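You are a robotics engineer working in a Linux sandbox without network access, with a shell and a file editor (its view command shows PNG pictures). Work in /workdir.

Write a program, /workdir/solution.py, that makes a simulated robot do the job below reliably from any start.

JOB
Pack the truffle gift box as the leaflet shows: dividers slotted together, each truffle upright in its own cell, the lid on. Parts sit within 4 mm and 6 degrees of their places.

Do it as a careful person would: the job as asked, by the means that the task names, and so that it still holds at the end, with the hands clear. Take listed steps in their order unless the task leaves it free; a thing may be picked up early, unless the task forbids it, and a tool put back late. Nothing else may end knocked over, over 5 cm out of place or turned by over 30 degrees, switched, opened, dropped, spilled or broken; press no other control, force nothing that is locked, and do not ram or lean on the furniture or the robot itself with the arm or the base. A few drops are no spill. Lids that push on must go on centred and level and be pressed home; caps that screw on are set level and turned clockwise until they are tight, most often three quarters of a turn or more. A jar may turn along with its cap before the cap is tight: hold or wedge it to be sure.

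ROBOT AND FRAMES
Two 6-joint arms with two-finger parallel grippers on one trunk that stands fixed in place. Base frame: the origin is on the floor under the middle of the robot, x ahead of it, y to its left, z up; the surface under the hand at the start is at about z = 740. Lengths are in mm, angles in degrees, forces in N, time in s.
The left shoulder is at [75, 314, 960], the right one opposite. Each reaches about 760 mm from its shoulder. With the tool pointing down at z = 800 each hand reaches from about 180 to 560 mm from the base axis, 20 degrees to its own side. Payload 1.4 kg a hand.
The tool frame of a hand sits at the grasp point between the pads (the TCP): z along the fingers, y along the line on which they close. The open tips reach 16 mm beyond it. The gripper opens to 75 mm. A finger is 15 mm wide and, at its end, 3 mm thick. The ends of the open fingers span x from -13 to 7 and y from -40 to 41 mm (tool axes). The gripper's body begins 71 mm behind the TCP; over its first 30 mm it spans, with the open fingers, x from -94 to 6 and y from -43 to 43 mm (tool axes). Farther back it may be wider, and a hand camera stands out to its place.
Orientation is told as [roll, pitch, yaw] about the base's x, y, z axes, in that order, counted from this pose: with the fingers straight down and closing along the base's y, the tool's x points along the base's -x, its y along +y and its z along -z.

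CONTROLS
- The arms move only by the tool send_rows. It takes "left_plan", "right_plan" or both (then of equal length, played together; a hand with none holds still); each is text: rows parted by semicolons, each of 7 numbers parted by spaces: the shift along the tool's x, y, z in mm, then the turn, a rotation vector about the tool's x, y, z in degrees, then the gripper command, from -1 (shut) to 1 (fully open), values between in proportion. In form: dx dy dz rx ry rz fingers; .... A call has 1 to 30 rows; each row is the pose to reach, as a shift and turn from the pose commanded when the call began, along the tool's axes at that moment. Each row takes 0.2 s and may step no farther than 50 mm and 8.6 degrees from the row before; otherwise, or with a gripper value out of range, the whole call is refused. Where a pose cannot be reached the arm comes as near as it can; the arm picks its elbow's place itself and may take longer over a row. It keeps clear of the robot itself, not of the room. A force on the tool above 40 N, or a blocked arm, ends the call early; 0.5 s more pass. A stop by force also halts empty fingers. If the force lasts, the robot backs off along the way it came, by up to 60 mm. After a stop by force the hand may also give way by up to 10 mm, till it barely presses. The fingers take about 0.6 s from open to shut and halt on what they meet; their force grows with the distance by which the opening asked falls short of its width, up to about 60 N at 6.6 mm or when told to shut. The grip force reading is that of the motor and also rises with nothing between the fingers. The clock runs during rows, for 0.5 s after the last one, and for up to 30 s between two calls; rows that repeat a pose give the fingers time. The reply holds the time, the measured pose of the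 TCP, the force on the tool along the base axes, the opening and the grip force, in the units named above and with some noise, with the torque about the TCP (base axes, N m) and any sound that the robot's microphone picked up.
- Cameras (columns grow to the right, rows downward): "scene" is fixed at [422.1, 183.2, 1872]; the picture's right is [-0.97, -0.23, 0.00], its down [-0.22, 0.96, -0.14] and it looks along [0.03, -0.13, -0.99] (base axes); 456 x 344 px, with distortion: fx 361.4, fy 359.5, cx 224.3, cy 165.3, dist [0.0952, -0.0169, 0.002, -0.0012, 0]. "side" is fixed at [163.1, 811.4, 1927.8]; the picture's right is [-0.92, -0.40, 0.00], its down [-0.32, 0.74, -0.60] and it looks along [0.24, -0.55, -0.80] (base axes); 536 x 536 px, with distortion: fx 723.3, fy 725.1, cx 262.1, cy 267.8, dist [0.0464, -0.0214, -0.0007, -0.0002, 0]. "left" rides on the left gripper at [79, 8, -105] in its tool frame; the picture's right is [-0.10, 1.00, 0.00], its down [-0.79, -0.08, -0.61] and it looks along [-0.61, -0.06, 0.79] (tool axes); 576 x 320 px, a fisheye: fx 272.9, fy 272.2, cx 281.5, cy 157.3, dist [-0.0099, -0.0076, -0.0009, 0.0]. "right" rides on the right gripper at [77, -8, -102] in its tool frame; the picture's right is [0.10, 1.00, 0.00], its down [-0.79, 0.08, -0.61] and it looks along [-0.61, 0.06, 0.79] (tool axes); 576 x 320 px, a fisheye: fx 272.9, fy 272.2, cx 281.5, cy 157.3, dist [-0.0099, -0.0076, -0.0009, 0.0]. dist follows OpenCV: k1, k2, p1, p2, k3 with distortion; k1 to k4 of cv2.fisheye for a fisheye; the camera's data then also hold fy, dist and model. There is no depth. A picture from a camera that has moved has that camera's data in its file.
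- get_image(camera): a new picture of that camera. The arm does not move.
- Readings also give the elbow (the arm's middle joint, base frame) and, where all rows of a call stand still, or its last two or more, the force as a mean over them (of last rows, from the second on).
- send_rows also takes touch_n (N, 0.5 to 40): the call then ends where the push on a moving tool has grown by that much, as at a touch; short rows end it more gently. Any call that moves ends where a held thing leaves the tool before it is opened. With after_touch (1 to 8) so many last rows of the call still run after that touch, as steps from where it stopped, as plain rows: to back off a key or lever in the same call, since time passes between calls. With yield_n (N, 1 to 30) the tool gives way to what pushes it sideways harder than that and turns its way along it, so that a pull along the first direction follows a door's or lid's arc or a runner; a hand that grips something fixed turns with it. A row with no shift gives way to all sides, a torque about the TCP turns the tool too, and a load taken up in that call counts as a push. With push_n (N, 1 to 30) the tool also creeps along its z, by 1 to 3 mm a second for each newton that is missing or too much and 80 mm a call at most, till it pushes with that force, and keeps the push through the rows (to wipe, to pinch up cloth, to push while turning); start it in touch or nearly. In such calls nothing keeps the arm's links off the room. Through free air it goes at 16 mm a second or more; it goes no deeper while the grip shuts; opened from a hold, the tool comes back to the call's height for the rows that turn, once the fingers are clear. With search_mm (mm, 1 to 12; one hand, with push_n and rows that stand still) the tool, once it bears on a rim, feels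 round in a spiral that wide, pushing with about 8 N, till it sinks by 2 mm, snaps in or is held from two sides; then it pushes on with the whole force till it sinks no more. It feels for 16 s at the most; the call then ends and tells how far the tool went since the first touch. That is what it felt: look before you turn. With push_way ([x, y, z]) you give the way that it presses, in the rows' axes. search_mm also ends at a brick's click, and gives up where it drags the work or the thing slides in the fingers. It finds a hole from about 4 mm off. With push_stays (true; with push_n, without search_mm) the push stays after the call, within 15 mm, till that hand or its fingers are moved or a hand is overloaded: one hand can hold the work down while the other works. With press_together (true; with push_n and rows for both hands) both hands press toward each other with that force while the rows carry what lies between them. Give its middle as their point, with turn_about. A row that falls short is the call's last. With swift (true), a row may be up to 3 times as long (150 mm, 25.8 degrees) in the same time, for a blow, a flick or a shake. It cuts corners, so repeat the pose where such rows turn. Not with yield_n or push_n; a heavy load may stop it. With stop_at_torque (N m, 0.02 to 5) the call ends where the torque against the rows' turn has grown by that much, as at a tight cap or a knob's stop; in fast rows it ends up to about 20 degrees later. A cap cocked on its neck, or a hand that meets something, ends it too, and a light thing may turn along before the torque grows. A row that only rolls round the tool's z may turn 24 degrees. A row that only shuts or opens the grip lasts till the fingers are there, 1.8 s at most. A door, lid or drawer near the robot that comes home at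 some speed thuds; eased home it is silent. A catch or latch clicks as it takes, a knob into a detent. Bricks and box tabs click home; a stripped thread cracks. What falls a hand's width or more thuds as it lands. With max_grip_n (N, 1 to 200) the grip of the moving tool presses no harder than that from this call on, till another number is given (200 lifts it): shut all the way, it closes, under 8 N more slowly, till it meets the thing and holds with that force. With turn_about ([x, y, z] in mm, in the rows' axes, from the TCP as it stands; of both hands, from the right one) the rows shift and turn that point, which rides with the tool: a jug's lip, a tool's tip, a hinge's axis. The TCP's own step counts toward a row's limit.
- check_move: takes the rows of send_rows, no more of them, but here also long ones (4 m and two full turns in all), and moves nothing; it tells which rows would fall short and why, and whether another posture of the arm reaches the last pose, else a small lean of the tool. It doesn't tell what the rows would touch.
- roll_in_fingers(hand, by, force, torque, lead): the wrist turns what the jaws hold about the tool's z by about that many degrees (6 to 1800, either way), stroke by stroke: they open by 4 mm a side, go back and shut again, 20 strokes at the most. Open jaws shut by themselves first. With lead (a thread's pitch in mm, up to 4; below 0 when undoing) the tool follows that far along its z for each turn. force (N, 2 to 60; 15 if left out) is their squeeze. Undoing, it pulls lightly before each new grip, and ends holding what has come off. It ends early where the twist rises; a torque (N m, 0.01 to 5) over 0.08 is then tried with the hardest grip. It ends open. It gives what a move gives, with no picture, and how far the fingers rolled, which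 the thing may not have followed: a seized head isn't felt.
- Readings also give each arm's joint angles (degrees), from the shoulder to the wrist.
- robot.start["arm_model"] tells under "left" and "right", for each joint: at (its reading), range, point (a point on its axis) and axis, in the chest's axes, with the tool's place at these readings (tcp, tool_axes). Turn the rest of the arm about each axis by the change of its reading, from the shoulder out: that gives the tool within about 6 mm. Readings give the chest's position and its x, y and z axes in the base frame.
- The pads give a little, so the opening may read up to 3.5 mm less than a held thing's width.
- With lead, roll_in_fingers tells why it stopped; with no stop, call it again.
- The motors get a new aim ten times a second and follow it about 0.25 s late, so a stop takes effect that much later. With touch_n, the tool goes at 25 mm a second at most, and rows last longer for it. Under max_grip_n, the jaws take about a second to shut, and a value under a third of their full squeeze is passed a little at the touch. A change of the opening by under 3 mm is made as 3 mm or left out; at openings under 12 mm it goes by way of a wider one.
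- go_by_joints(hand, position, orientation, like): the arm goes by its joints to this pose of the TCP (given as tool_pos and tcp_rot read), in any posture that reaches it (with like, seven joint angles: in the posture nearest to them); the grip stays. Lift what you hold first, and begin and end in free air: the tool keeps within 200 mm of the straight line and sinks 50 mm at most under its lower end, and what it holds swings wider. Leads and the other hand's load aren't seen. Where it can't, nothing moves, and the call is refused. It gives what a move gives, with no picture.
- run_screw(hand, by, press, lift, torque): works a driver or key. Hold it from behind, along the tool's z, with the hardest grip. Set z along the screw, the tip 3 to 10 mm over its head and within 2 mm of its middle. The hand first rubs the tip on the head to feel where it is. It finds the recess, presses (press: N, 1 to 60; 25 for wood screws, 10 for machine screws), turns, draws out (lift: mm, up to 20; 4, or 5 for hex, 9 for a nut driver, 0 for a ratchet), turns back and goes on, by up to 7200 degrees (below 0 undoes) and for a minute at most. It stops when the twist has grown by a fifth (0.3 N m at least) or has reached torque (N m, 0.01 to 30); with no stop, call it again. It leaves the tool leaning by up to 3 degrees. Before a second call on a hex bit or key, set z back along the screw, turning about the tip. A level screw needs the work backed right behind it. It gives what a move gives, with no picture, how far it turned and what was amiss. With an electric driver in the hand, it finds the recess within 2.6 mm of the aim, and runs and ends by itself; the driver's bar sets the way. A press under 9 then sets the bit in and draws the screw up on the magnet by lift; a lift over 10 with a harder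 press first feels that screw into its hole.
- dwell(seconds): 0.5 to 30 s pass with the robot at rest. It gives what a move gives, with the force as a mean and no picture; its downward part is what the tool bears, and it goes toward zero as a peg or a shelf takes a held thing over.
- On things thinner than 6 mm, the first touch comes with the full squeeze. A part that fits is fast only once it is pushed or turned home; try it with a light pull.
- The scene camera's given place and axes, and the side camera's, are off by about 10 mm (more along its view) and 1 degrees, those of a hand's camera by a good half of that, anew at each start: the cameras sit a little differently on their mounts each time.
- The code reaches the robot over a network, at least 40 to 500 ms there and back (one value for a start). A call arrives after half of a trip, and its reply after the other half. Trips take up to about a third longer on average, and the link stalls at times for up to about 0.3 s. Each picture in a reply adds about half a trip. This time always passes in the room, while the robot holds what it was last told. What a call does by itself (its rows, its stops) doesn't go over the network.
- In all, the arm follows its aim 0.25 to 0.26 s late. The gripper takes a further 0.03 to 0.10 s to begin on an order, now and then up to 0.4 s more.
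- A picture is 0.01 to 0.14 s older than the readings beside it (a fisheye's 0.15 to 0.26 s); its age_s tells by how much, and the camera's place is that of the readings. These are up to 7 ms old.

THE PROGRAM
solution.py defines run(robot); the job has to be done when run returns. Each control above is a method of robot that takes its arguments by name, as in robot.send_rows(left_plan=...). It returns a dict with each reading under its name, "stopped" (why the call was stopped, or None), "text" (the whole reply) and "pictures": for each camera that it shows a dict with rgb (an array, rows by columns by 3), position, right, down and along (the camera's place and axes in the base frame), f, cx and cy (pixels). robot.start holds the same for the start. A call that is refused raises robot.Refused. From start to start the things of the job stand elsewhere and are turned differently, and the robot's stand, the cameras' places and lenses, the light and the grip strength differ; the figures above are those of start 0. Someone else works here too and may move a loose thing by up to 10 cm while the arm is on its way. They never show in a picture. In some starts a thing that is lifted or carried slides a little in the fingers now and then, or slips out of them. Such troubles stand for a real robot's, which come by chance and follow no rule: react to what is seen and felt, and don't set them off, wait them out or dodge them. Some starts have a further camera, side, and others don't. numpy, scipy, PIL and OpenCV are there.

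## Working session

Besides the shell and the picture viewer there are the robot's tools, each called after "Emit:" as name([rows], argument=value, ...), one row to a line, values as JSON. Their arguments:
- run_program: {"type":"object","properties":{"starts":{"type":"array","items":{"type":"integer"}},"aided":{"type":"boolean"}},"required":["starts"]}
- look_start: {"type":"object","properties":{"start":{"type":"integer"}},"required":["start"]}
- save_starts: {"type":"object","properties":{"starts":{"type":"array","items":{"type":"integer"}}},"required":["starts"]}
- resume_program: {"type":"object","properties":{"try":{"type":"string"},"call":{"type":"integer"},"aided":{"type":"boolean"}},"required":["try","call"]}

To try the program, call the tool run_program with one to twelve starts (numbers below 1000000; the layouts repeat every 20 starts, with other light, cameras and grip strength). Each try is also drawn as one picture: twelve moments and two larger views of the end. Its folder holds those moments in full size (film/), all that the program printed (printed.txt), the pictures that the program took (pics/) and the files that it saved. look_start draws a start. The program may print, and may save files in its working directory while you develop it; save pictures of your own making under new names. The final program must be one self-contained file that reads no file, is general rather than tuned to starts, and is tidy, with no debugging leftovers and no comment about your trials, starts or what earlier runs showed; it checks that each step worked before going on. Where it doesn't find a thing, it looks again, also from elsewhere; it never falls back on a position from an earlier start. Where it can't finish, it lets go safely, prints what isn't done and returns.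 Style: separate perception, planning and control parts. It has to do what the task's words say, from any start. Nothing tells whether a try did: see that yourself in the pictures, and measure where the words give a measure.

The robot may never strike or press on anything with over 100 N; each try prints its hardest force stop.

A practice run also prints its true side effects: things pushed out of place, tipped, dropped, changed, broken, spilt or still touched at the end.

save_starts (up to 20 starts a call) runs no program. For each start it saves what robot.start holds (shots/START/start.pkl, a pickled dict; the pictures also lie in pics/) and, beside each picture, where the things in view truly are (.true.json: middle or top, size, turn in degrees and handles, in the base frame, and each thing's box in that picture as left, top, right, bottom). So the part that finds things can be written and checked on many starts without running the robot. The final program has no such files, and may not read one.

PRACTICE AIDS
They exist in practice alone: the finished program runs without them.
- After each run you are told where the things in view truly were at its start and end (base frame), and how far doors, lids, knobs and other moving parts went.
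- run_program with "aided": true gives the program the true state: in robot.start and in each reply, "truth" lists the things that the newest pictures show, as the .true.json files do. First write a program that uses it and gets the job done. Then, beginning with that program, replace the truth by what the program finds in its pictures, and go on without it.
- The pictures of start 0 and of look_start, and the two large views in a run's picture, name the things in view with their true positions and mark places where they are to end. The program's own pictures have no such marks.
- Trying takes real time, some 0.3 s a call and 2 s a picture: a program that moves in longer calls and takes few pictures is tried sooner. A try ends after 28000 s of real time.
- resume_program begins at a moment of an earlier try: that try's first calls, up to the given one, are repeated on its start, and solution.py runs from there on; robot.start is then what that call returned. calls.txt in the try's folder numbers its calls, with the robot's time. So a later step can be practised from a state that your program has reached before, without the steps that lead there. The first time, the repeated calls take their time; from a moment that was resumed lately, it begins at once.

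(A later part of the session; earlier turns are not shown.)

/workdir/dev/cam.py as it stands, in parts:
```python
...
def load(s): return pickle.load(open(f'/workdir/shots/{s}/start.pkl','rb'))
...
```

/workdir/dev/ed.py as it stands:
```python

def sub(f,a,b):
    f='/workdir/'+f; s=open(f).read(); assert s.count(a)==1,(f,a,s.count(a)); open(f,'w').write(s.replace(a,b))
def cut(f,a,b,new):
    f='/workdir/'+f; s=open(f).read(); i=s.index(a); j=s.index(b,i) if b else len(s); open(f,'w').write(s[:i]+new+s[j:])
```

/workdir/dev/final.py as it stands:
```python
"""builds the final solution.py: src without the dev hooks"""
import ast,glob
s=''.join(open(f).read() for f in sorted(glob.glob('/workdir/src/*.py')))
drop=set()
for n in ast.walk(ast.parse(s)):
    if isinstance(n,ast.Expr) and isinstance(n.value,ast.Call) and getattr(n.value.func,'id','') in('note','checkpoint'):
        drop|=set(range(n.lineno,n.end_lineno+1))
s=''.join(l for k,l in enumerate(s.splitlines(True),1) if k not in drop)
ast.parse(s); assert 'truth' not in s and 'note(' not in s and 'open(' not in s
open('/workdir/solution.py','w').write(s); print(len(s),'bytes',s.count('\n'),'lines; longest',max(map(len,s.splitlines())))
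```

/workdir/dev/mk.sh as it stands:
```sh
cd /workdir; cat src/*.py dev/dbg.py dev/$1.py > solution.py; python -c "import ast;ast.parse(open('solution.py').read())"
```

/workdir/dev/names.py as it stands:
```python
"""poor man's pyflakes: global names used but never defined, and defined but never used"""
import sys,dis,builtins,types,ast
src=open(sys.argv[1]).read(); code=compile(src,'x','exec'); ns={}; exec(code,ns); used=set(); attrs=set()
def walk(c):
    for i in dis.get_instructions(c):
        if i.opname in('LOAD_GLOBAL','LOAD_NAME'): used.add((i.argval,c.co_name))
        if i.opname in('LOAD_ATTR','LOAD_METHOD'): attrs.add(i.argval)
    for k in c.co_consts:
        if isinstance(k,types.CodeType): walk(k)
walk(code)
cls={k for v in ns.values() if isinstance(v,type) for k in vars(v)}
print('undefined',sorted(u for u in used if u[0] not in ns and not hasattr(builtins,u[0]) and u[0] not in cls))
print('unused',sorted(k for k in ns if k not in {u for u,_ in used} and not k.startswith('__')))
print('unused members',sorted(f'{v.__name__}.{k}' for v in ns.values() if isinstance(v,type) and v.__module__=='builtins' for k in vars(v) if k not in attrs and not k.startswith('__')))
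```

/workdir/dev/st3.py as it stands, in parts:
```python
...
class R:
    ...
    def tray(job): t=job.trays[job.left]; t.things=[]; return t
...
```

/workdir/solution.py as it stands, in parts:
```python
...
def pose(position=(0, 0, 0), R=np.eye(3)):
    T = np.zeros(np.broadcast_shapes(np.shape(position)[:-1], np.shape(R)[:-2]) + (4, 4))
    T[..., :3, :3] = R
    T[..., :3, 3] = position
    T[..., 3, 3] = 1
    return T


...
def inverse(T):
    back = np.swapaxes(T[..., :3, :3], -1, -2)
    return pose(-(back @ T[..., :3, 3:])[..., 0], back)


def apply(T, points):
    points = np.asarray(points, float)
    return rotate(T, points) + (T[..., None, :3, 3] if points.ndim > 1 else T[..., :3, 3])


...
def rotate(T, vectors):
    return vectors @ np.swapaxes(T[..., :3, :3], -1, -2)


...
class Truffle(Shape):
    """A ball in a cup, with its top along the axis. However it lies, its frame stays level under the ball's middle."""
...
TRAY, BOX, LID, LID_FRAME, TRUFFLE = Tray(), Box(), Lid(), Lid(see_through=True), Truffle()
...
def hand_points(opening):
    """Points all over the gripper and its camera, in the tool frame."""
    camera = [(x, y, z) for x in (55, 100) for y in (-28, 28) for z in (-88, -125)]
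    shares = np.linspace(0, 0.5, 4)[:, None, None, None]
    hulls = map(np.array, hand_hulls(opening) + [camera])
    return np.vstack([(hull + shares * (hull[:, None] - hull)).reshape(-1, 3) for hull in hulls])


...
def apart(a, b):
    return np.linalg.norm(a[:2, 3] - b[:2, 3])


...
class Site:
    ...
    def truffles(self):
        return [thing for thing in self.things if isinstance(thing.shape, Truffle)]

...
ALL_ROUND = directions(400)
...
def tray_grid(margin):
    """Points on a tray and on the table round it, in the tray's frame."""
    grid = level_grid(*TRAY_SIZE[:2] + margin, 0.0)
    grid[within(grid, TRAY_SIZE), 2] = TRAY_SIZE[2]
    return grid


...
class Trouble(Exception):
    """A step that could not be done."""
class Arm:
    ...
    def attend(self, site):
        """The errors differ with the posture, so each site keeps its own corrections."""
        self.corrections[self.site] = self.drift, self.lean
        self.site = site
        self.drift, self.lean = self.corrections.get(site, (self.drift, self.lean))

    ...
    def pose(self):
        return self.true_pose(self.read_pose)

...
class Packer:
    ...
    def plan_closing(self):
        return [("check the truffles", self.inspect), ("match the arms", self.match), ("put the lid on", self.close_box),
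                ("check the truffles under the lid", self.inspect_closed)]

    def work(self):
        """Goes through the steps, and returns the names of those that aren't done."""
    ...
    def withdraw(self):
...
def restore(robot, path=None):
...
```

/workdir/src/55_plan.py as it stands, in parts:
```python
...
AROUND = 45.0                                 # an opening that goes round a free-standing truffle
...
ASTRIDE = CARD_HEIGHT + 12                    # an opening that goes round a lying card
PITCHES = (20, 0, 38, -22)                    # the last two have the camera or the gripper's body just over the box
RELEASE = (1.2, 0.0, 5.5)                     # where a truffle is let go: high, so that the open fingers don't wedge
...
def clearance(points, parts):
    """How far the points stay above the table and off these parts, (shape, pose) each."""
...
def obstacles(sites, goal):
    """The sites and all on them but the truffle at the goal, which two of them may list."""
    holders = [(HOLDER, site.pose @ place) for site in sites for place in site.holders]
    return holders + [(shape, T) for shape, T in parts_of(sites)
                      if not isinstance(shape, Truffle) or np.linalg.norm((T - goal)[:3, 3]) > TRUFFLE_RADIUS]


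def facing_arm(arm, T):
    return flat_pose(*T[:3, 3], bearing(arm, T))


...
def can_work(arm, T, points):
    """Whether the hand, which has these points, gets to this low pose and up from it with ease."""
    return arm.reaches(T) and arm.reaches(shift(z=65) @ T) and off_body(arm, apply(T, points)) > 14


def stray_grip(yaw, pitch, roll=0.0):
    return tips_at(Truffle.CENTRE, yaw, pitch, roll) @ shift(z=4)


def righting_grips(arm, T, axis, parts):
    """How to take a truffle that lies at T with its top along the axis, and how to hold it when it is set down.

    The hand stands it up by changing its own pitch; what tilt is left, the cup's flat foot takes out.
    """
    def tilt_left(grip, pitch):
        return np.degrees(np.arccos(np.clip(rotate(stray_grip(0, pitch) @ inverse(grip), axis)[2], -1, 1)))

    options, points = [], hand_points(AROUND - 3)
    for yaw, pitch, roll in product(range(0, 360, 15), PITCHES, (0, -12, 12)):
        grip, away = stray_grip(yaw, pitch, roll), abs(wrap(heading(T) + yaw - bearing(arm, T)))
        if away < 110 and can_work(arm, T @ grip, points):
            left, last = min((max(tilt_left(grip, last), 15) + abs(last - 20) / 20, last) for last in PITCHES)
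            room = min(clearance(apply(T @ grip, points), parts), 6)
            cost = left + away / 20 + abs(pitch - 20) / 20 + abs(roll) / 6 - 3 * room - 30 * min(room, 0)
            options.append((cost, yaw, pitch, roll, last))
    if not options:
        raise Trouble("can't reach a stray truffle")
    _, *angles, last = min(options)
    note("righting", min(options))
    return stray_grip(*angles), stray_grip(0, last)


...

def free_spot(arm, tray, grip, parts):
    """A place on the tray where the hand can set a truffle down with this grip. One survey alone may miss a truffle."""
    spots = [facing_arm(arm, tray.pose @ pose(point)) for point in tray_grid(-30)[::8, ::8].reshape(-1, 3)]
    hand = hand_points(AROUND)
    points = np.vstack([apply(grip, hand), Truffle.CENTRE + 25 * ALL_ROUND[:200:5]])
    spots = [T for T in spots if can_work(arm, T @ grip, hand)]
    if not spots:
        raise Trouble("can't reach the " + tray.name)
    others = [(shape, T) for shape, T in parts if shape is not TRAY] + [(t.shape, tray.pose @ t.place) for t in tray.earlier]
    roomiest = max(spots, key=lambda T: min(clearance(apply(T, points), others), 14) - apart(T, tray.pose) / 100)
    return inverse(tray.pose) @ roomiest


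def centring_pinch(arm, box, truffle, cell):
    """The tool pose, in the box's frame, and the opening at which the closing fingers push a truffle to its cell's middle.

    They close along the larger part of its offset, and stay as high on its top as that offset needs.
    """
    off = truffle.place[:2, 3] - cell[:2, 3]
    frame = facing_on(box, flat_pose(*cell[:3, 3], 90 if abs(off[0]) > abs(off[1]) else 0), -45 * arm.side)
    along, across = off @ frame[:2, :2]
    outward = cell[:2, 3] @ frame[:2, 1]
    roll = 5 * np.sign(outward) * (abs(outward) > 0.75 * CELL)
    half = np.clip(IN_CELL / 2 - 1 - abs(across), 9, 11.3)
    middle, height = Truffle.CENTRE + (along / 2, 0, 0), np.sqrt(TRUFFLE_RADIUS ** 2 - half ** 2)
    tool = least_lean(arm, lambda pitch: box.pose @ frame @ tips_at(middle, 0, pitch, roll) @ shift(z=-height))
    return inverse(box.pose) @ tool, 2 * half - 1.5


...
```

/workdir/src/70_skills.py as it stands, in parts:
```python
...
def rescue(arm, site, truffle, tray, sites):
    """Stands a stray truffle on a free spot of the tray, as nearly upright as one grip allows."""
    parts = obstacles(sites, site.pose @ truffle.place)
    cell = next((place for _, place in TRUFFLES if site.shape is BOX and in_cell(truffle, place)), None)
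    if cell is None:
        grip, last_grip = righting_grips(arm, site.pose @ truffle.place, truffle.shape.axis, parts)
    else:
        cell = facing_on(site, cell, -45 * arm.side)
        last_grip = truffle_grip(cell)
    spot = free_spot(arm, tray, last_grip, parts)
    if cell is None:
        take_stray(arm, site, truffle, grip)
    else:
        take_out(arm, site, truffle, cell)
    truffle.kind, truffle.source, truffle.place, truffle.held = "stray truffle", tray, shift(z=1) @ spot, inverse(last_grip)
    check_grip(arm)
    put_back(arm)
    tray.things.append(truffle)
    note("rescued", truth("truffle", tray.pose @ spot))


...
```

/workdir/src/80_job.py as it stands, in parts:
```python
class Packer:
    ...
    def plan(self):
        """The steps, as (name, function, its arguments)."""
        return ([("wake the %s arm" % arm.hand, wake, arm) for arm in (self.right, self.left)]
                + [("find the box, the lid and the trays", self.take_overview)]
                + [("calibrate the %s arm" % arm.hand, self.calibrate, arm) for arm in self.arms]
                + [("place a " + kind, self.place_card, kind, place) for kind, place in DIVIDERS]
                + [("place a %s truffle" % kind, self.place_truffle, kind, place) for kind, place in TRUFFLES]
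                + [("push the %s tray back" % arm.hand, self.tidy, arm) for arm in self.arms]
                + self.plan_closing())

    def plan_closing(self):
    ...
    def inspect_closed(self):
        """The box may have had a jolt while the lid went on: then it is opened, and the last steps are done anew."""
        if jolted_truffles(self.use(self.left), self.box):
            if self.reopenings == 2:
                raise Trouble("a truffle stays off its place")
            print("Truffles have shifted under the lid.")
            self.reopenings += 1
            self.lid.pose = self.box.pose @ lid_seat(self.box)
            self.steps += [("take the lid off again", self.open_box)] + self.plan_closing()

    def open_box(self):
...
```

```bash
cd /workdir && cat > /tmp/e.py <<'EOF'
exec(open('dev/ed.py').read())
sub('src/55_plan.py', 'PITCHES = (20, 0, 38, -22)                    # the last', 'PITCHES = (20, 0, -10, 38, -22)               # the last')
sub('src/55_plan.py', '''def righting_grips(arm, T, axis, parts):
    """How to take a truffle that lies at T with its top along the axis, and how to hold it when it is set down.

    The hand stands it up by changing its own pitch; what tilt is left, the cup's flat foot takes out.
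    """
''', '''def righting_grips(arm, T, axis, tray, parts):
    """How to take a truffle that lies at T with its top along the axis, and how to hold it when it is set on the tray.

    The hand stands it up by changing its own pitch; what tilt is left, the cup's flat foot takes out.
    """
''')
sub('src/55_plan.py', '''    options, points = [], hand_points(AROUND - 3)
    for yaw, pitch, roll in product(range(0, 360, 15), PITCHES, (0, -12, 12)):
''', '''    rooms = {pitch: free_spot(arm, tray, stray_grip(0, pitch), parts)[0] for pitch in PITCHES}
    lasts = [pitch for pitch in PITCHES if rooms[pitch] >= min(max(rooms.values()), 0)]
    options, points = [], hand_points(AROUND - 3)
    for yaw, pitch, roll in product(range(0, 360, 15), PITCHES, (0, -12, 12)):
''')
sub('src/55_plan.py', "abs(last - 20) / 20, last) for last in PITCHES)", "abs(last - 20) / 20, last) for last in lasts)")
s = open('src/55_plan.py').read()
a = s.index('def free_spot('); b = s.index('def centring_pinch(')
s = s[:a] + s[b:]
new = '''def free_spot(arm, tray, grip, parts):
    """Where on the tray the hand has most room to set a truffle down with this grip, as (room, place or None).

    One survey alone may miss a truffle, so those of the survey before count too.
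    """
    spots = [facing_arm(arm, tray.pose @ pose(point)) for point in tray_grid(-30)[::8, ::8].reshape(-1, 3)]
    hand = hand_points(AROUND)
    points = np.vstack([apply(grip, hand), Truffle.CENTRE + 25 * ALL_ROUND[:200:5]])
    others = [(shape, T) for shape, T in parts if shape is not TRAY] + [(t.shape, tray.pose @ t.place) for t in tray.earlier]
    options = [(min(clearance(apply(T, points), others), 14) - apart(T, tray.pose) / 100, inverse(tray.pose) @ T)
               for T in spots if can_work(arm, T @ grip, hand)]
    return max(options, key=lambda option: option[0], default=(-np.inf, None))


'''
a = s.index('def righting_grips(')
open('src/55_plan.py', 'w').write(s[:a] + new + s[a:])
sub('src/70_skills.py', "truffle.shape.axis, parts)", "truffle.shape.axis, tray, parts)")
sub('src/70_skills.py', '''    spot = free_spot(arm, tray, last_grip, parts)
''', '''    _, spot = free_spot(arm, tray, last_grip, parts)
    if spot is None:
        raise Trouble("can't reach the " + tray.name)
''')
EOF
python /tmp/e.py && cat > dev/e36.py <<'EOF'


def main(robot):
    job = restore(robot)
    job.steps = job.plan_closing(); job.troubled = True
    undone = job.work()
    job.withdraw()
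    if undone: print('Not done from', undone[0], len(undone))
EOF
sh dev/mk.sh e36 && cat > dev/t56.py <<'EOF'
import sys, time, pickle, os
os.chdir('/tmp'); exec(open('/workdir/solution.py').read())
class R:
    start = pickle.load(open('/workdir/shots/0/start.pkl', 'rb')); Refused = Exception
job = restore(R, '/workdir/runs/109_start9046/cp_03.pkl')
arm = job.left; tray = job.trays[arm]; arm.attend(tray); t = tray.truffles[0]
parts = obstacles([job.box, job.lid, *job.trays.values()], tray.pose @ t.place)
print({p: round(free_spot(arm, tray, stray_grip(0, p), parts)[0], 1) for p in PITCHES}, t.shape.axis)
t0 = time.time(); g, l = righting_grips(arm, tray.pose @ t.place, t.shape.axis, tray, parts)
print(time.time() - t0, np.degrees(np.arccos(rotate(l @ inverse(g), t.shape.axis)[2])), open('/tmp/notes.txt').read())
EOF
python dev/t56.py
```

```text
resumed /workdir/runs/109_start9046/cp_03.pkl
{20: np.float64(13.3), 0: np.float64(13.2), -10: np.float64(12.7), 38: np.float64(13.4), -22: -inf} [ 0.25 -0.95 -0.17]
3.5022950172424316 46.222470351648454 1173    6 righting (np.float64(41.330332713776905), 270, -22, 12, 38)
```

Emit:
resume_program(try="109_start9046", call=1173)

```text
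start 9046: the program ran to its end; ended at 3650 s after 897 calls; force stops 0; side effects: none; picture: runs/110_start9046/film.png
truly, at the start (base frame, mm): gift box middle [566.0, -10.0, 759.0], turned -113.0 degrees; long divider middle [658.0, 350.0, 759.0], turned -90.0 degrees; long divider middle [698.0, 350.0, 759.0], turned -90.0 degrees; short divider middle [448.0, -275.0, 759.0], turned -90.0 degrees; short divider middle [483.0, -275.0, 759.0], turned -90.0 degrees; short divider middle [518.0, -275.0, 759.0], turned -90.0 degrees; carob truffle middle [468.0, 437.0, 763.0], turned -90.0 degrees; carob truffle middle [468.0, 379.0, 763.0], turned -90.0 degrees; carob truffle middle [468.0, 321.0, 763.0], turned -90.0 degrees; carob truffle middle [468.0, 263.0, 763.0], turned -90.0 degrees; coconut truffle middle [528.0, 437.0, 763.0], turned -90.0 degrees; coconut truffle middle [528.0, 379.0, 763.0], turned -90.0 degrees; coconut truffle middle [528.0, 321.0, 763.0], turned -90.0 degrees; coconut truffle middle [528.0, 263.0, 763.0], turned -90.0 degrees; raspberry truffle middle [588.0, 437.0, 763.0], turned -90.0 degrees; raspberry truffle middle [588.0, 379.0, 763.0], turned -90.0 degrees
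truly, at the end (base frame, mm): gift box middle [417.0, 11.0, 759.0], turned -89.0 degrees; long divider middle [396.0, 11.0, 756.0], turned -89.0 degrees; long divider middle [438.0, 12.0, 756.0], turned -89.0 degrees; short divider middle [417.0, 12.0, 756.0], turned -179.0 degrees; short divider middle [416.0, 54.0, 756.0], turned -179.0 degrees; short divider middle [418.0, -31.0, 756.0], turned -179.0 degrees; carob truffle middle [460.0, -50.0, 760.0], turned -116.0 degrees; carob truffle middle [459.0, 73.0, 760.0], turned -104.0 degrees; carob truffle middle [376.0, -53.0, 760.0], turned -100.0 degrees; carob truffle middle [374.0, 75.0, 760.0], turned -90.0 degrees; coconut truffle middle [461.0, -9.0, 760.0], turned -109.0 degrees; coconut truffle middle [376.0, 32.0, 760.0], turned -103.0 degrees; coconut truffle middle [417.0, -52.0, 760.0], turned 173.0 degrees; coconut truffle middle [608.0, 357.0, 763.0], turned -88.0 degrees; raspberry truffle middle [460.0, 32.0, 760.0], turned -111.0 degrees; raspberry truffle middle [377.0, -9.0, 760.0], turned -105.0 degrees
resumed /workdir/runs/109_start9046/cp_03.pkl
Trouble (check the truffles): can't stand a coconut up
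Trouble (check the truffles): can't stand a coconut up
Trouble (check the truffles): can't stand a coconut up
Trouble (check the truffles): can't stand a coconut up
Trouble (check the truffles): can't stand a coconut up
Trouble (check the truffles): can't stand a coconut up
Trouble (check the truffles): the left hand came down on something
Not done from check the truffles 1
```

```bash
cd /workdir; grep "TROUBLE\|survey\|rescued\|righting\| room" runs/110_start9046/notes.txt | cut -c1-120 | head -48
```

```text
1192  734 survey [('coc', 578, 361, 748, 'az-75')]
1198  745 survey [('coc', 579, 362, 748, 'az-75')]
1198  748 righting (np.float64(41.336539155354025), 270, -22, 12, 38)
1216  777 rescued []
1222  787 survey [('coc', 653, 365, 748, 'az29')]
1222  790 righting (np.float64(58.80566839251355), 0, 38, -12, 38)
1241  816 rescued []
1247  826 survey [('coc', 583, 368, 748, 'az44')]
1247  830 righting (np.float64(39.787059955643834), 75, 0, -12, 38)
1265  856 rescued []
1271  866 survey [('coc', 648, 360, 748, 'az-45')]
1271  869 righting (np.float64(55.51991702750543), 15, 38, 12, 38)
1290  893 rescued []
1296  903 survey [('coc', 583, 360, 748, 'az-45')]
1296  903 TROUBLE check the truffles can't stand a coconut up
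1315  942 survey [('coc', 581, 357, 748, 'az-60')]
1321  954 survey [('coc', 582, 359, 748, 'az-45')]
1321  958 righting (np.float64(32.13004848678196), 300, 0, 12, 38)
1343  992 rescued []
1349 1003 survey [('coc', 656, 360, 748, 'az29')]
1349 1006 righting (np.float64(58.7843590833636), 0, 38, -12, 38)
1369 1038 rescued []
1375 1049 survey [('coc', 585, 368, 748, 'az44')]
1375 1053 righting (np.float64(39.794006344289734), 75, 0, -12, 38)
1395 1089 rescued []
1401 1100 survey [('coc', 648, 357, 748, 'az-30')]
1401 1103 righting (np.float64(56.96317959167975), 15, 38, 12, 38)
1418 1133 rescued []
1424 1145 survey [('coc', 585, 360, 748, 'az-45')]
1424 1145 TROUBLE check the truffles can't stand a coconut up
1443 1194 survey [('coc', 583, 359, 748, 'az-45')]
1449 1208 survey [('coc', 584, 360, 748, 'az-45')]
1449 1212 righting (np.float64(35.92943123335159), 285, -10, 12, 38)
1468 1249 rescued []
1474 1261 survey [('coc', 651, 366, 748, 'az29')]
1474 1264 righting (np.float64(58.80960325434778), 0, 38, -12, 38)
1492 1294 rescued []
1498 1305 survey [('coc', 580, 369, 748, 'az44')]
1498 1309 righting (np.float64(39.782651468511716), 75, 0, -12, 38)
1517 1341 rescued []
1523 1353 survey [('coc', 652, 362, 748, 'az-30')]
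1523 1356 righting (np.float64(56.940889261854096), 15, 38, 12, 38)
1541 1386 rescued []
1547 1397 survey [('coc', 583, 358, 748, 'az-30')]
1547 1397 TROUBLE check the truffles can't stand a coconut up
1566 1443 survey [('coc', 581, 356, 748, 'az-30')]
1572 1457 survey [('coc', 582, 358, 748, 'az-30')]
1572 1461 righting (np.float64(39.811014572359085), 300, 0, 12, 38)
```

```bash
cd /workdir && grep -n "def best_of" -A26 src/*.py | cut -d- -f3- | cut -c1-130; cat > /tmp/e.py <<'EOF'
exec(open('dev/ed.py').read())
sub('src/80_job.py', '''        """The steps, as (name, function, its arguments)."""
''', '''        """The steps, as (name, function, its arguments). The left tray stays near till the end, for standing truffles up."""
''')
sub('src/80_job.py', '''                + [("push the %s tray back" % arm.hand, self.tidy, arm) for arm in self.arms]
                + self.plan_closing())
''', '''                + [("push the right tray back", self.tidy, self.right)]
                + self.plan_closing()
                + [("push the left tray back", self.tidy, self.left)])
''')
sub('src/80_job.py', '''            self.steps += [("take the lid off again", self.open_box)] + self.plan_closing()
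''', '''            self.steps[1:1] = [("take the lid off again", self.open_box)] + self.plan_closing()
''')
EOF
python /tmp/e.py && python dev/final.py && python dev/names.py solution.py && awk 'length>125' solution.py; wc -l solution.py; grep -n "note(\|checkpoint\|truth\|open(" solution.py; cp solution.py old/final_111.py; rm -rf old/src_111; cp -r src old/src_111
```

```text
src/45_eye.py:21:    def best_of(self, hints):
        """The best of rough poses, given as (quality, pose). Those that were tried in vain count less."""
        if self.shape is not LID and self.last_seen is not None:
            hints = [hint for hint in hints if apart(self.last_seen, hint[1]) < 160]   # nothing gets pushed farther
        rated = [(quality - 0.1 * sum(alike(T, miss) for miss in self.misses), T) for quality, T in hints]
        return max(rated, key=lambda hint: hint[0], default=(0, None))

    def take_hint(self, quality, found):
        """Takes a rough pose, unless it only confirms the old one; a doubtful one only while there is nothing better."""
        if self.pose is None:
            self.pose = found
        elif (quality > SURE[self.shape] or self.misses and self.last_seen is None) and not alike(self.pose, found):
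            self.pose = facing(found, heading(self.pose))

    def distance(self, thing):
        """How far ahead of the robot the thing stands."""
        return (self.pose @ thing.place)[0, 3]

    def parts(self, without=None):
        return [(thing.shape, thing.place) for thing in self.things if thing is not without]

    @property
    def truffles(self):
        return [thing for thing in self.things if isinstance(thing.shape, Truffle)]

    def hides(self, points, eye, without=None):
        return np.any([shape.hides(apply(inverse(T), points), apply(inverse(T), eye))
127723 bytes 2775 lines; longest 125
undefined []
unused ['run']
unused members []
2775 solution.py
```

Emit:
run_program(starts=[9052,9053,9054,9055,9056,9057,9058,9059,9060,9061])

```text
start 9052: the program ran to its end; ended at 1034 s after 663 calls; force stops 0; side effects: none; picture: runs/111_start9052/film.png
truly, at the start (base frame, mm): gift box middle [570.0, 30.0, 759.0], turned -72.0 degrees; long divider middle [658.0, 350.0, 759.0], turned -90.0 degrees; long divider middle [698.0, 350.0, 759.0], turned -90.0 degrees; short divider middle [448.0, -275.0, 759.0], turned -90.0 degrees; short divider middle [483.0, -275.0, 759.0], turned -90.0 degrees; short divider middle [518.0, -275.0, 759.0], turned -90.0 degrees; carob truffle middle [468.0, 437.0, 763.0], turned -90.0 degrees; carob truffle middle [468.0, 379.0, 763.0], turned -90.0 degrees; carob truffle middle [468.0, 321.0, 763.0], turned -90.0 degrees; carob truffle middle [468.0, 263.0, 763.0], turned -90.0 degrees; coconut truffle middle [528.0, 437.0, 763.0], turned -90.0 degrees; coconut truffle middle [528.0, 379.0, 763.0], turned -90.0 degrees; coconut truffle middle [528.0, 321.0, 763.0], turned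 -90.0 degrees; coconut truffle middle [528.0, 263.0, 763.0], turned -90.0 degrees; raspberry truffle middle [588.0, 437.0, 763.0], turned -90.0 degrees; raspberry truffle middle [588.0, 379.0, 763.0], turned -90.0 degrees
truly, at the end (base frame, mm): gift box middle [411.0, 17.0, 759.0], turned -87.0 degrees; long divider middle [433.0, 18.0, 756.0], turned -88.0 degrees; long divider middle [391.0, 17.0, 756.0], turned -87.0 degrees; short divider middle [412.0, 17.0, 756.0], turned -179.0 degrees; short divider middle [414.0, -25.0, 756.0], turned -178.0 degrees; short divider middle [410.0, 60.0, 756.0], turned -178.0 degrees; carob truffle middle [368.0, 80.0, 760.0], turned -117.0 degrees; carob truffle middle [373.0, -48.0, 760.0], turned -105.0 degrees; carob truffle middle [452.0, 82.0, 760.0], turned -94.0 degrees; carob truffle middle [456.0, -45.0, 760.0], turned -74.0 degrees; coconut truffle middle [370.0, 37.0, 760.0], turned -110.0 degrees; coconut truffle middle [457.0, -1.0, 760.0], turned -102.0 degrees; coconut truffle middle [408.0, 78.0, 760.0], turned 177.0 degrees; coconut truffle middle [415.0, -46.0, 760.0], turned -173.0 degrees; raspberry truffle middle [370.0, -4.0, 760.0], turned -107.0 degrees; raspberry truffle middle [453.0, 40.0, 760.0], turned -101.0 degrees

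start 9053: the program ran to its end; ended at 1053 s after 709 calls; force stops 0; side effects: none; picture: runs/111_start9053/film.png
truly, at the start (base frame, mm): gift box middle [558.0, 17.0, 759.0], turned -55.0 degrees; long divider middle [658.0, 350.0, 759.0], turned -90.0 degrees; long divider middle [698.0, 350.0, 759.0], turned -90.0 degrees; short divider middle [448.0, -275.0, 759.0], turned -90.0 degrees; short divider middle [483.0, -275.0, 759.0], turned -90.0 degrees; short divider middle [518.0, -275.0, 759.0], turned -90.0 degrees; carob truffle middle [468.0, 437.0, 763.0], turned -90.0 degrees; carob truffle middle [468.0, 379.0, 763.0], turned -90.0 degrees; carob truffle middle [468.0, 321.0, 763.0], turned -90.0 degrees; carob truffle middle [468.0, 263.0, 763.0], turned -90.0 degrees; coconut truffle middle [528.0, 437.0, 763.0], turned -90.0 degrees; coconut truffle middle [528.0, 379.0, 763.0], turned -90.0 degrees; coconut truffle middle [528.0, 321.0, 763.0], turned -90.0 degrees; coconut truffle middle [528.0, 263.0, 763.0], turned -90.0 degrees; raspberry truffle middle [588.0, 437.0, 763.0], turned -90.0 degrees; raspberry truffle middle [588.0, 379.0, 763.0], turned -90.0 degrees
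truly, at the end (base frame, mm): gift box middle [398.0, 23.0, 759.0], turned -86.0 degrees; long divider middle [419.0, 24.0, 756.0], turned -86.0 degrees; long divider middle [377.0, 21.0, 756.0], turned -86.0 degrees; short divider middle [398.0, 23.0, 756.0], turned -176.0 degrees; short divider middle [401.0, -19.0, 756.0], turned -176.0 degrees; short divider middle [395.0, 65.0, 756.0], turned -175.0 degrees; carob truffle middle [354.0, 83.0, 760.0], turned -114.0 degrees; carob truffle middle [361.0, -43.0, 760.0], turned -103.0 degrees; carob truffle middle [434.0, 89.0, 760.0], turned -93.0 degrees; carob truffle middle [446.0, -36.0, 760.0], turned -81.0 degrees; coconut truffle middle [355.0, 41.0, 760.0], turned -107.0 degrees; coconut truffle middle [442.0, 5.0, 760.0], turned -100.0 degrees; coconut truffle middle [393.0, 87.0, 760.0], turned 178.0 degrees; coconut truffle middle [403.0, -41.0, 760.0], turned -171.0 degrees; raspberry truffle middle [357.0, 0.0, 760.0], turned -106.0 degrees; raspberry truffle middle [438.0, 46.0, 760.0], turned -99.0 degrees

start 9054: the program ran to its end; ended at 1788 s after 1143 calls; force stops 0; side effects: none; picture: runs/111_start9054/film.png
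truly, at the start (base frame, mm): gift box middle [556.0, 30.0, 759.0], turned -98.0 degrees; long divider middle [658.0, 350.0, 759.0], turned -90.0 degrees; long divider middle [698.0, 350.0, 759.0], turned -90.0 degrees; short divider middle [448.0, -275.0, 759.0], turned -90.0 degrees; short divider middle [483.0, -275.0, 759.0], turned -90.0 degrees; short divider middle [518.0, -275.0, 759.0], turned -90.0 degrees; carob truffle middle [468.0, 437.0, 763.0], turned -90.0 degrees; carob truffle middle [468.0, 379.0, 763.0], turned -90.0 degrees; carob truffle middle [468.0, 321.0, 763.0], turned -90.0 degrees; carob truffle middle [468.0, 263.0, 763.0], turned -90.0 degrees; coconut truffle middle [528.0, 437.0, 763.0], turned -90.0 degrees; coconut truffle middle [528.0, 379.0, 763.0], turned -90.0 degrees; coconut truffle middle [528.0, 321.0, 763.0], turned -90.0 degrees; coconut truffle middle [528.0, 263.0, 763.0], turned -90.0 degrees; raspberry truffle middle [588.0, 437.0, 763.0], turned -90.0 degrees; raspberry truffle middle [588.0, 379.0, 763.0], turned -90.0 degrees
truly, at the end (base frame, mm): gift box middle [415.0, 14.0, 759.0], turned -86.0 degrees; long divider middle [394.0, 12.0, 756.0], turned -86.0 degrees; long divider middle [437.0, 16.0, 756.0], turned -86.0 degrees; short divider middle [416.0, 14.0, 756.0], turned -174.0 degrees; short divider middle [413.0, 56.0, 756.0], turned -175.0 degrees; short divider middle [419.0, -28.0, 756.0], turned -174.0 degrees; carob truffle middle [463.0, -44.0, 760.0], turned -123.0 degrees; carob truffle middle [453.0, 80.0, 760.0], turned -106.0 degrees; carob truffle middle [379.0, -54.0, 760.0], turned -99.0 degrees; carob truffle middle [371.0, 73.0, 760.0], turned -73.0 degrees; coconut truffle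 middle [459.0, -4.0, 760.0], turned -115.0 degrees; coconut truffle middle [373.0, 31.0, 760.0], turned -101.0 degrees; coconut truffle middle [420.0, -49.0, 760.0], turned -178.0 degrees; coconut truffle middle [410.0, 77.0, 760.0], turned -167.0 degrees; raspberry truffle middle [455.0, 37.0, 760.0], turned -111.0 degrees; raspberry truffle middle [377.0, -11.0, 760.0], turned -100.0 degrees
Truffles have shifted under the lid.
Trouble (check the truffles): a truffle stays off its place

start 9055: the program ran to its end; ended at 1018 s after 671 calls; force stops 0; side effects: none; picture: runs/111_start9055/film.png
truly, at the start (base frame, mm): gift box middle [576.0, 33.0, 759.0], turned -86.0 degrees; long divider middle [658.0, 350.0, 759.0], turned -90.0 degrees; long divider middle [698.0, 350.0, 759.0], turned -90.0 degrees; short divider middle [448.0, -275.0, 759.0], turned -90.0 degrees; short divider middle [483.0, -275.0, 759.0], turned -90.0 degrees; short divider middle [518.0, -275.0, 759.0], turned -90.0 degrees; carob truffle middle [468.0, 437.0, 763.0], turned -90.0 degrees; carob truffle middle [468.0, 379.0, 763.0], turned -90.0 degrees; carob truffle middle [468.0, 321.0, 763.0], turned -90.0 degrees; carob truffle middle [468.0, 263.0, 763.0], turned -90.0 degrees; coconut truffle middle [528.0, 437.0, 763.0], turned -90.0 degrees; coconut truffle middle [528.0, 379.0, 763.0], turned -90.0 degrees; coconut truffle middle [528.0, 321.0, 763.0], turned -90.0 degrees; coconut truffle middle [528.0, 263.0, 763.0], turned -90.0 degrees; raspberry truffle middle [588.0, 437.0, 763.0], turned -90.0 degrees; raspberry truffle middle [588.0, 379.0, 763.0], turned -90.0 degrees
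truly, at the end (base frame, mm): gift box middle [407.0, 9.0, 759.0], turned -91.0 degrees; long divider middle [428.0, 8.0, 756.0], turned -91.0 degrees; long divider middle [386.0, 10.0, 756.0], turned -91.0 degrees; short divider middle [407.0, 8.0, 756.0], turned 177.0 degrees; short divider middle [406.0, -34.0, 756.0], turned 178.0 degrees; short divider middle [408.0, 51.0, 756.0], turned 179.0 degrees; carob truffle middle [368.0, 74.0, 760.0], turned -121.0 degrees; carob truffle middle [366.0, -54.0, 760.0], turned -109.0 degrees; carob truffle middle [451.0, 71.0, 760.0], turned -99.0 degrees; carob truffle middle [447.0, -56.0, 760.0], turned -85.0 degrees; coconut truffle middle [366.0, 31.0, 760.0], turned -114.0 degrees; coconut truffle middle [448.0, -13.0, 760.0], turned -106.0 degrees; coconut truffle middle [409.0, 70.0, 760.0], turned 173.0 degrees; coconut truffle middle [405.0, -54.0, 760.0], turned -176.0 degrees; raspberry truffle middle [365.0, -11.0, 760.0], turned -111.0 degrees; raspberry truffle middle [449.0, 28.0, 760.0], turned -104.0 degrees
Trouble (place a long divider): the box has moved
Trouble (put the lid on): the right arm was stopped: stopped in row 7 (right hand): the held thing left the tool; the commanded pose is now the measured one
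Trouble (put the lid on): can't find the lid
Trouble (put the lid on): can't find the lid
Trouble (put the lid on): can't find the lid
Trouble (put the lid on): can't find the lid
Trouble (put the lid on): can't find the lid
Trouble (put the lid on): can't find the lid
Not done: put the lid on
Not done: check the truffles under the lid
Not done: push the left tray back

start 9056: the program ran to its end; ended at 860 s after 639 calls; force stops 0; side effects: none; picture: runs/111_start9056/film.png
truly, at the start (base frame, mm): gift box middle [552.0, -4.0, 759.0], turned -70.0 degrees; long divider middle [658.0, 350.0, 759.0], turned -90.0 degrees; long divider middle [698.0, 350.0, 759.0], turned -90.0 degrees; short divider middle [448.0, -275.0, 759.0], turned -90.0 degrees; short divider middle [483.0, -275.0, 759.0], turned -90.0 degrees; short divider middle [518.0, -275.0, 759.0], turned -90.0 degrees; carob truffle middle [468.0, 437.0, 763.0], turned -90.0 degrees; carob truffle middle [468.0, 379.0, 763.0], turned -90.0 degrees; carob truffle middle [468.0, 321.0, 763.0], turned -90.0 degrees; carob truffle middle [468.0, 263.0, 763.0], turned -90.0 degrees; coconut truffle middle [528.0, 437.0, 763.0], turned -90.0 degrees; coconut truffle middle [528.0, 379.0, 763.0], turned -90.0 degrees; coconut truffle middle [528.0, 321.0, 763.0], turned -90.0 degrees; coconut truffle middle [528.0, 263.0, 763.0], turned -90.0 degrees; raspberry truffle middle [588.0, 437.0, 763.0], turned -90.0 degrees; raspberry truffle middle [588.0, 379.0, 763.0], turned -90.0 degrees
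truly, at the end (base frame, mm): gift box middle [403.0, 20.0, 759.0], turned -89.0 degrees; long divider middle [425.0, 20.0, 756.0], turned -89.0 degrees; long divider middle [382.0, 19.0, 756.0], turned -89.0 degrees; short divider middle [404.0, 19.0, 756.0], turned -179.0 degrees; short divider middle [405.0, -23.0, 756.0], turned -179.0 degrees; short divider middle [403.0, 62.0, 756.0], turned -178.0 degrees; carob truffle middle [362.0, 83.0, 760.0], turned -117.0 degrees; carob truffle middle [363.0, -43.0, 760.0], turned -107.0 degrees; carob truffle middle [444.0, 84.0, 760.0], turned -95.0 degrees; carob truffle middle [447.0, -42.0, 760.0], turned -82.0 degrees; coconut truffle middle [362.0, 39.0, 760.0], turned -112.0 degrees; coconut truffle middle [446.0, 0.0, 760.0], turned -104.0 degrees; coconut truffle middle [402.0, 82.0, 760.0], turned 176.0 degrees; coconut truffle middle [405.0, -43.0, 760.0], turned -173.0 degrees; raspberry truffle middle [361.0, -2.0, 760.0], turned -108.0 degrees; raspberry truffle middle [443.0, 43.0, 760.0], turned -102.0 degrees

start 9057: the program ran to its end; ended at 1273 s after 708 calls; force stops 0; side effects: none; picture: runs/111_start9057/film.png
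truly, at the start (base frame, mm): gift box middle [552.0, -11.0, 759.0], turned -89.0 degrees; long divider middle [658.0, 350.0, 759.0], turned -90.0 degrees; long divider middle [698.0, 350.0, 759.0], turned -90.0 degrees; short divider middle [448.0, -275.0, 759.0], turned -90.0 degrees; short divider middle [483.0, -275.0, 759.0], turned -90.0 degrees; short divider middle [518.0, -275.0, 759.0], turned -90.0 degrees; carob truffle middle [468.0, 437.0, 763.0], turned -90.0 degrees; carob truffle middle [468.0, 379.0, 763.0], turned -90.0 degrees; carob truffle middle [468.0, 321.0, 763.0], turned -90.0 degrees; carob truffle middle [468.0, 263.0, 763.0], turned -90.0 degrees; coconut truffle middle [528.0, 437.0, 763.0], turned -90.0 degrees; coconut truffle middle [528.0, 379.0, 763.0], turned -90.0 degrees; coconut truffle middle [528.0, 321.0, 763.0], turned -90.0 degrees; coconut truffle middle [528.0, 263.0, 763.0], turned -90.0 degrees; raspberry truffle middle [588.0, 437.0, 763.0], turned -90.0 degrees; raspberry truffle middle [588.0, 379.0, 763.0], turned -90.0 degrees
truly, at the end (base frame, mm): gift box middle [409.0, 16.0, 759.0], turned -87.0 degrees; long divider middle [430.0, 18.0, 756.0], turned -87.0 degrees; long divider middle [388.0, 16.0, 756.0], turned -87.0 degrees; short divider middle [409.0, 17.0, 756.0], turned -178.0 degrees; short divider middle [411.0, -26.0, 756.0], turned -176.0 degrees; short divider middle [407.0, 59.0, 756.0], turned -177.0 degrees; carob truffle middle [364.0, 77.0, 760.0], turned -115.0 degrees; carob truffle middle [371.0, -48.0, 760.0], turned -105.0 degrees; carob truffle middle [448.0, 80.0, 760.0], turned -95.0 degrees; carob truffle middle [453.0, -45.0, 760.0], turned -82.0 degrees; coconut truffle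 middle [366.0, 37.0, 760.0], turned -110.0 degrees; coconut truffle middle [450.0, -1.0, 760.0], turned -102.0 degrees; coconut truffle middle [406.0, 79.0, 760.0], turned 178.0 degrees; coconut truffle middle [411.0, -47.0, 760.0], turned -172.0 degrees; raspberry truffle middle [452.0, 39.0, 760.0], turned -106.0 degrees; raspberry truffle middle [408.0, 38.0, 760.0], turned 170.0 degrees
Trouble (place a raspberry truffle): lost sight of the raspberry

start 9058: the program ran to its end; ended at 1016 s after 649 calls; force stops 0; side effects: none; picture: runs/111_start9058/film.png
truly, at the start (base frame, mm): gift box middle [548.0, 24.0, 759.0], turned -110.0 degrees; long divider middle [654.0, 345.0, 759.0], turned -91.0 degrees; long divider middle [694.0, 344.0, 759.0], turned -91.0 degrees; short divider middle [448.0, -275.0, 759.0], turned -90.0 degrees; short divider middle [483.0, -275.0, 759.0], turned -90.0 degrees; short divider middle [518.0, -275.0, 759.0], turned -90.0 degrees; carob truffle middle [466.0, 436.0, 763.0], turned -91.0 degrees; carob truffle middle [465.0, 378.0, 763.0], turned -91.0 degrees; carob truffle middle [464.0, 320.0, 763.0], turned -91.0 degrees; carob truffle middle [462.0, 262.0, 763.0], turned -91.0 degrees; coconut truffle middle [526.0, 435.0, 763.0], turned -91.0 degrees; coconut truffle middle [525.0, 377.0, 763.0], turned -91.0 degrees; coconut truffle middle [524.0, 319.0, 763.0], turned -91.0 degrees; coconut truffle middle [522.0, 261.0, 763.0], turned -91.0 degrees; raspberry truffle middle [586.0, 433.0, 763.0], turned -91.0 degrees; raspberry truffle middle [585.0, 375.0, 763.0], turned -91.0 degrees
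truly, at the end (base frame, mm): gift box middle [406.0, 21.0, 759.0], turned -89.0 degrees; long divider middle [385.0, 21.0, 756.0], turned -90.0 degrees; long divider middle [427.0, 21.0, 756.0], turned -89.0 degrees; short divider middle [406.0, 21.0, 756.0], turned -180.0 degrees; short divider middle [406.0, 64.0, 756.0], turned -179.0 degrees; short divider middle [406.0, -21.0, 756.0], turned -179.0 degrees; carob truffle middle [448.0, -42.0, 760.0], turned -119.0 degrees; carob truffle middle [449.0, 84.0, 760.0], turned -107.0 degrees; carob truffle middle [367.0, -43.0, 760.0], turned -94.0 degrees; carob truffle middle [364.0, 84.0, 760.0], turned -84.0 degrees; coconut truffle middle [446.0, 0.0, 760.0], turned -112.0 degrees; coconut truffle middle [363.0, 42.0, 760.0], turned -104.0 degrees; coconut truffle middle [406.0, -41.0, 760.0], turned 176.0 degrees; coconut truffle middle [406.0, 83.0, 760.0], turned -175.0 degrees; raspberry truffle middle [448.0, 42.0, 760.0], turned -109.0 degrees; raspberry truffle middle [364.0, 0.0, 760.0], turned -103.0 degrees

start 9059: the program ran to its end; ended at 919 s after 650 calls; force stops 0; side effects: none; picture: runs/111_start9059/film.png
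truly, at the start (base frame, mm): gift box middle [556.0, 1.0, 759.0], turned -103.0 degrees; long divider middle [656.0, 344.0, 759.0], turned -90.0 degrees; long divider middle [696.0, 345.0, 759.0], turned -90.0 degrees; short divider middle [448.0, -275.0, 759.0], turned -90.0 degrees; short divider middle [483.0, -275.0, 759.0], turned -90.0 degrees; short divider middle [518.0, -275.0, 759.0], turned -90.0 degrees; carob truffle middle [466.0, 430.0, 763.0], turned -90.0 degrees; carob truffle middle [466.0, 372.0, 763.0], turned -90.0 degrees; carob truffle middle [467.0, 314.0, 763.0], turned -90.0 degrees; carob truffle middle [467.0, 256.0, 763.0], turned -90.0 degrees; coconut truffle middle [526.0, 430.0, 763.0], turned -90.0 degrees; coconut truffle middle [526.0, 372.0, 763.0], turned -90.0 degrees; coconut truffle middle [527.0, 314.0, 763.0], turned -90.0 degrees; coconut truffle middle [527.0, 256.0, 763.0], turned -90.0 degrees; raspberry truffle middle [586.0, 431.0, 763.0], turned -90.0 degrees; raspberry truffle middle [586.0, 373.0, 763.0], turned -90.0 degrees
truly, at the end (base frame, mm): gift box middle [405.0, 19.0, 759.0], turned -90.0 degrees; long divider middle [384.0, 20.0, 756.0], turned -90.0 degrees; long divider middle [426.0, 19.0, 756.0], turned -90.0 degrees; short divider middle [405.0, 19.0, 756.0], turned 179.0 degrees; short divider middle [404.0, 62.0, 756.0], turned 180.0 degrees; short divider middle [405.0, -23.0, 756.0], turned -180.0 degrees; carob truffle middle [448.0, -43.0, 760.0], turned -115.0 degrees; carob truffle middle [447.0, 83.0, 760.0], turned -106.0 degrees; carob truffle middle [364.0, -43.0, 760.0], turned -94.0 degrees; carob truffle middle [363.0, 83.0, 760.0], turned -82.0 degrees; coconut truffle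 middle [447.0, -1.0, 760.0], turned -112.0 degrees; coconut truffle middle [364.0, 41.0, 760.0], turned -104.0 degrees; coconut truffle middle [406.0, -46.0, 760.0], turned 176.0 degrees; coconut truffle middle [405.0, 81.0, 760.0], turned -173.0 degrees; raspberry truffle middle [446.0, 41.0, 760.0], turned -109.0 degrees; raspberry truffle middle [363.0, 0.0, 760.0], turned -102.0 degrees
Trouble (place a carob truffle): the left hand doesn't get into the cell

start 9060: the program ran to its end; ended at 1030 s after 668 calls; force stops 0; side effects: none; picture: runs/111_start9060/film.png
truly, at the start (base frame, mm): gift box middle [569.0, -40.0, 759.0], turned -92.0 degrees; long divider middle [658.0, 350.0, 759.0], turned -90.0 degrees; long divider middle [698.0, 350.0, 759.0], turned -90.0 degrees; short divider middle [448.0, -275.0, 759.0], turned -90.0 degrees; short divider middle [483.0, -275.0, 759.0], turned -90.0 degrees; short divider middle [518.0, -275.0, 759.0], turned -90.0 degrees; carob truffle middle [468.0, 437.0, 763.0], turned -90.0 degrees; carob truffle middle [468.0, 379.0, 763.0], turned -90.0 degrees; carob truffle middle [468.0, 321.0, 763.0], turned -90.0 degrees; carob truffle middle [468.0, 263.0, 763.0], turned -90.0 degrees; coconut truffle middle [528.0, 437.0, 763.0], turned -90.0 degrees; coconut truffle middle [528.0, 379.0, 763.0], turned -90.0 degrees; coconut truffle middle [528.0, 321.0, 763.0], turned -90.0 degrees; coconut truffle middle [528.0, 263.0, 763.0], turned -90.0 degrees; raspberry truffle middle [588.0, 437.0, 763.0], turned -90.0 degrees; raspberry truffle middle [588.0, 379.0, 763.0], turned -90.0 degrees
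truly, at the end (base frame, mm): gift box middle [408.0, 22.0, 759.0], turned -88.0 degrees; long divider middle [429.0, 24.0, 756.0], turned -88.0 degrees; long divider middle [387.0, 21.0, 756.0], turned -88.0 degrees; short divider middle [409.0, 22.0, 756.0], turned -177.0 degrees; short divider middle [410.0, -20.0, 756.0], turned -177.0 degrees; short divider middle [407.0, 64.0, 756.0], turned -177.0 degrees; carob truffle middle [364.0, 82.0, 760.0], turned -114.0 degrees; carob truffle middle [370.0, -44.0, 760.0], turned -104.0 degrees; carob truffle middle [447.0, 88.0, 760.0], turned -100.0 degrees; carob truffle middle [454.0, -40.0, 760.0], turned -80.0 degrees; coconut truffle middle [366.0, 41.0, 760.0], turned -109.0 degrees; coconut truffle middle [451.0, 3.0, 760.0], turned -102.0 degrees; coconut truffle middle [406.0, 84.0, 760.0], turned 178.0 degrees; coconut truffle middle [412.0, -40.0, 760.0], turned -171.0 degrees; raspberry truffle middle [368.0, 0.0, 760.0], turned -105.0 degrees; raspberry truffle middle [449.0, 45.0, 760.0], turned -99.0 degrees
Trouble (place a carob truffle): the left arm was stopped: stopped in row 14 (left hand): the held thing left the tool; the commanded pose is now the measured one

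start 9061: the program ran to its end; ended at 1737 s after 1000 calls; force stops 0; side effects: none; picture: runs/111_start9061/film.png
truly, at the start (base frame, mm): gift box middle [564.0, -2.0, 759.0], turned -119.0 degrees; long divider middle [658.0, 350.0, 759.0], turned -90.0 degrees; long divider middle [698.0, 350.0, 759.0], turned -90.0 degrees; short divider middle [448.0, -275.0, 759.0], turned -90.0 degrees; short divider middle [483.0, -275.0, 759.0], turned -90.0 degrees; short divider middle [518.0, -275.0, 759.0], turned -90.0 degrees; carob truffle middle [468.0, 437.0, 763.0], turned -90.0 degrees; carob truffle middle [468.0, 379.0, 763.0], turned -90.0 degrees; carob truffle middle [468.0, 321.0, 763.0], turned -90.0 degrees; carob truffle middle [468.0, 263.0, 763.0], turned -90.0 degrees; coconut truffle middle [528.0, 437.0, 763.0], turned -90.0 degrees; coconut truffle middle [528.0, 379.0, 763.0], turned -90.0 degrees; coconut truffle middle [528.0, 321.0, 763.0], turned -90.0 degrees; coconut truffle middle [528.0, 263.0, 763.0], turned -90.0 degrees; raspberry truffle middle [588.0, 437.0, 763.0], turned -90.0 degrees; raspberry truffle middle [588.0, 379.0, 763.0], turned -90.0 degrees
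truly, at the end (base frame, mm): gift box middle [411.0, 11.0, 759.0], turned -90.0 degrees; long divider middle [390.0, 12.0, 756.0], turned -90.0 degrees; long divider middle [433.0, 11.0, 756.0], turned -90.0 degrees; short divider middle [412.0, 12.0, 756.0], turned 179.0 degrees; short divider middle [411.0, 55.0, 756.0], turned 179.0 degrees; short divider middle [412.0, -30.0, 756.0], turned 180.0 degrees; carob truffle middle [453.0, -51.0, 760.0], turned -113.0 degrees; carob truffle middle [453.0, 76.0, 760.0], turned -100.0 degrees; carob truffle middle [369.0, -49.0, 760.0], turned -107.0 degrees; carob truffle middle [370.0, 75.0, 760.0], turned -76.0 degrees; coconut truffle middle [454.0, -8.0, 760.0], turned -104.0 degrees; coconut truffle middle [369.0, 34.0, 760.0], turned -105.0 degrees; coconut truffle middle [411.0, -51.0, 760.0], turned 171.0 degrees; coconut truffle middle [412.0, 75.0, 760.0], turned -176.0 degrees; raspberry truffle middle [451.0, 33.0, 760.0], turned -105.0 degrees; raspberry truffle middle [369.0, -7.0, 760.0], turned -104.0 degrees
Truffles have shifted under the lid.
```

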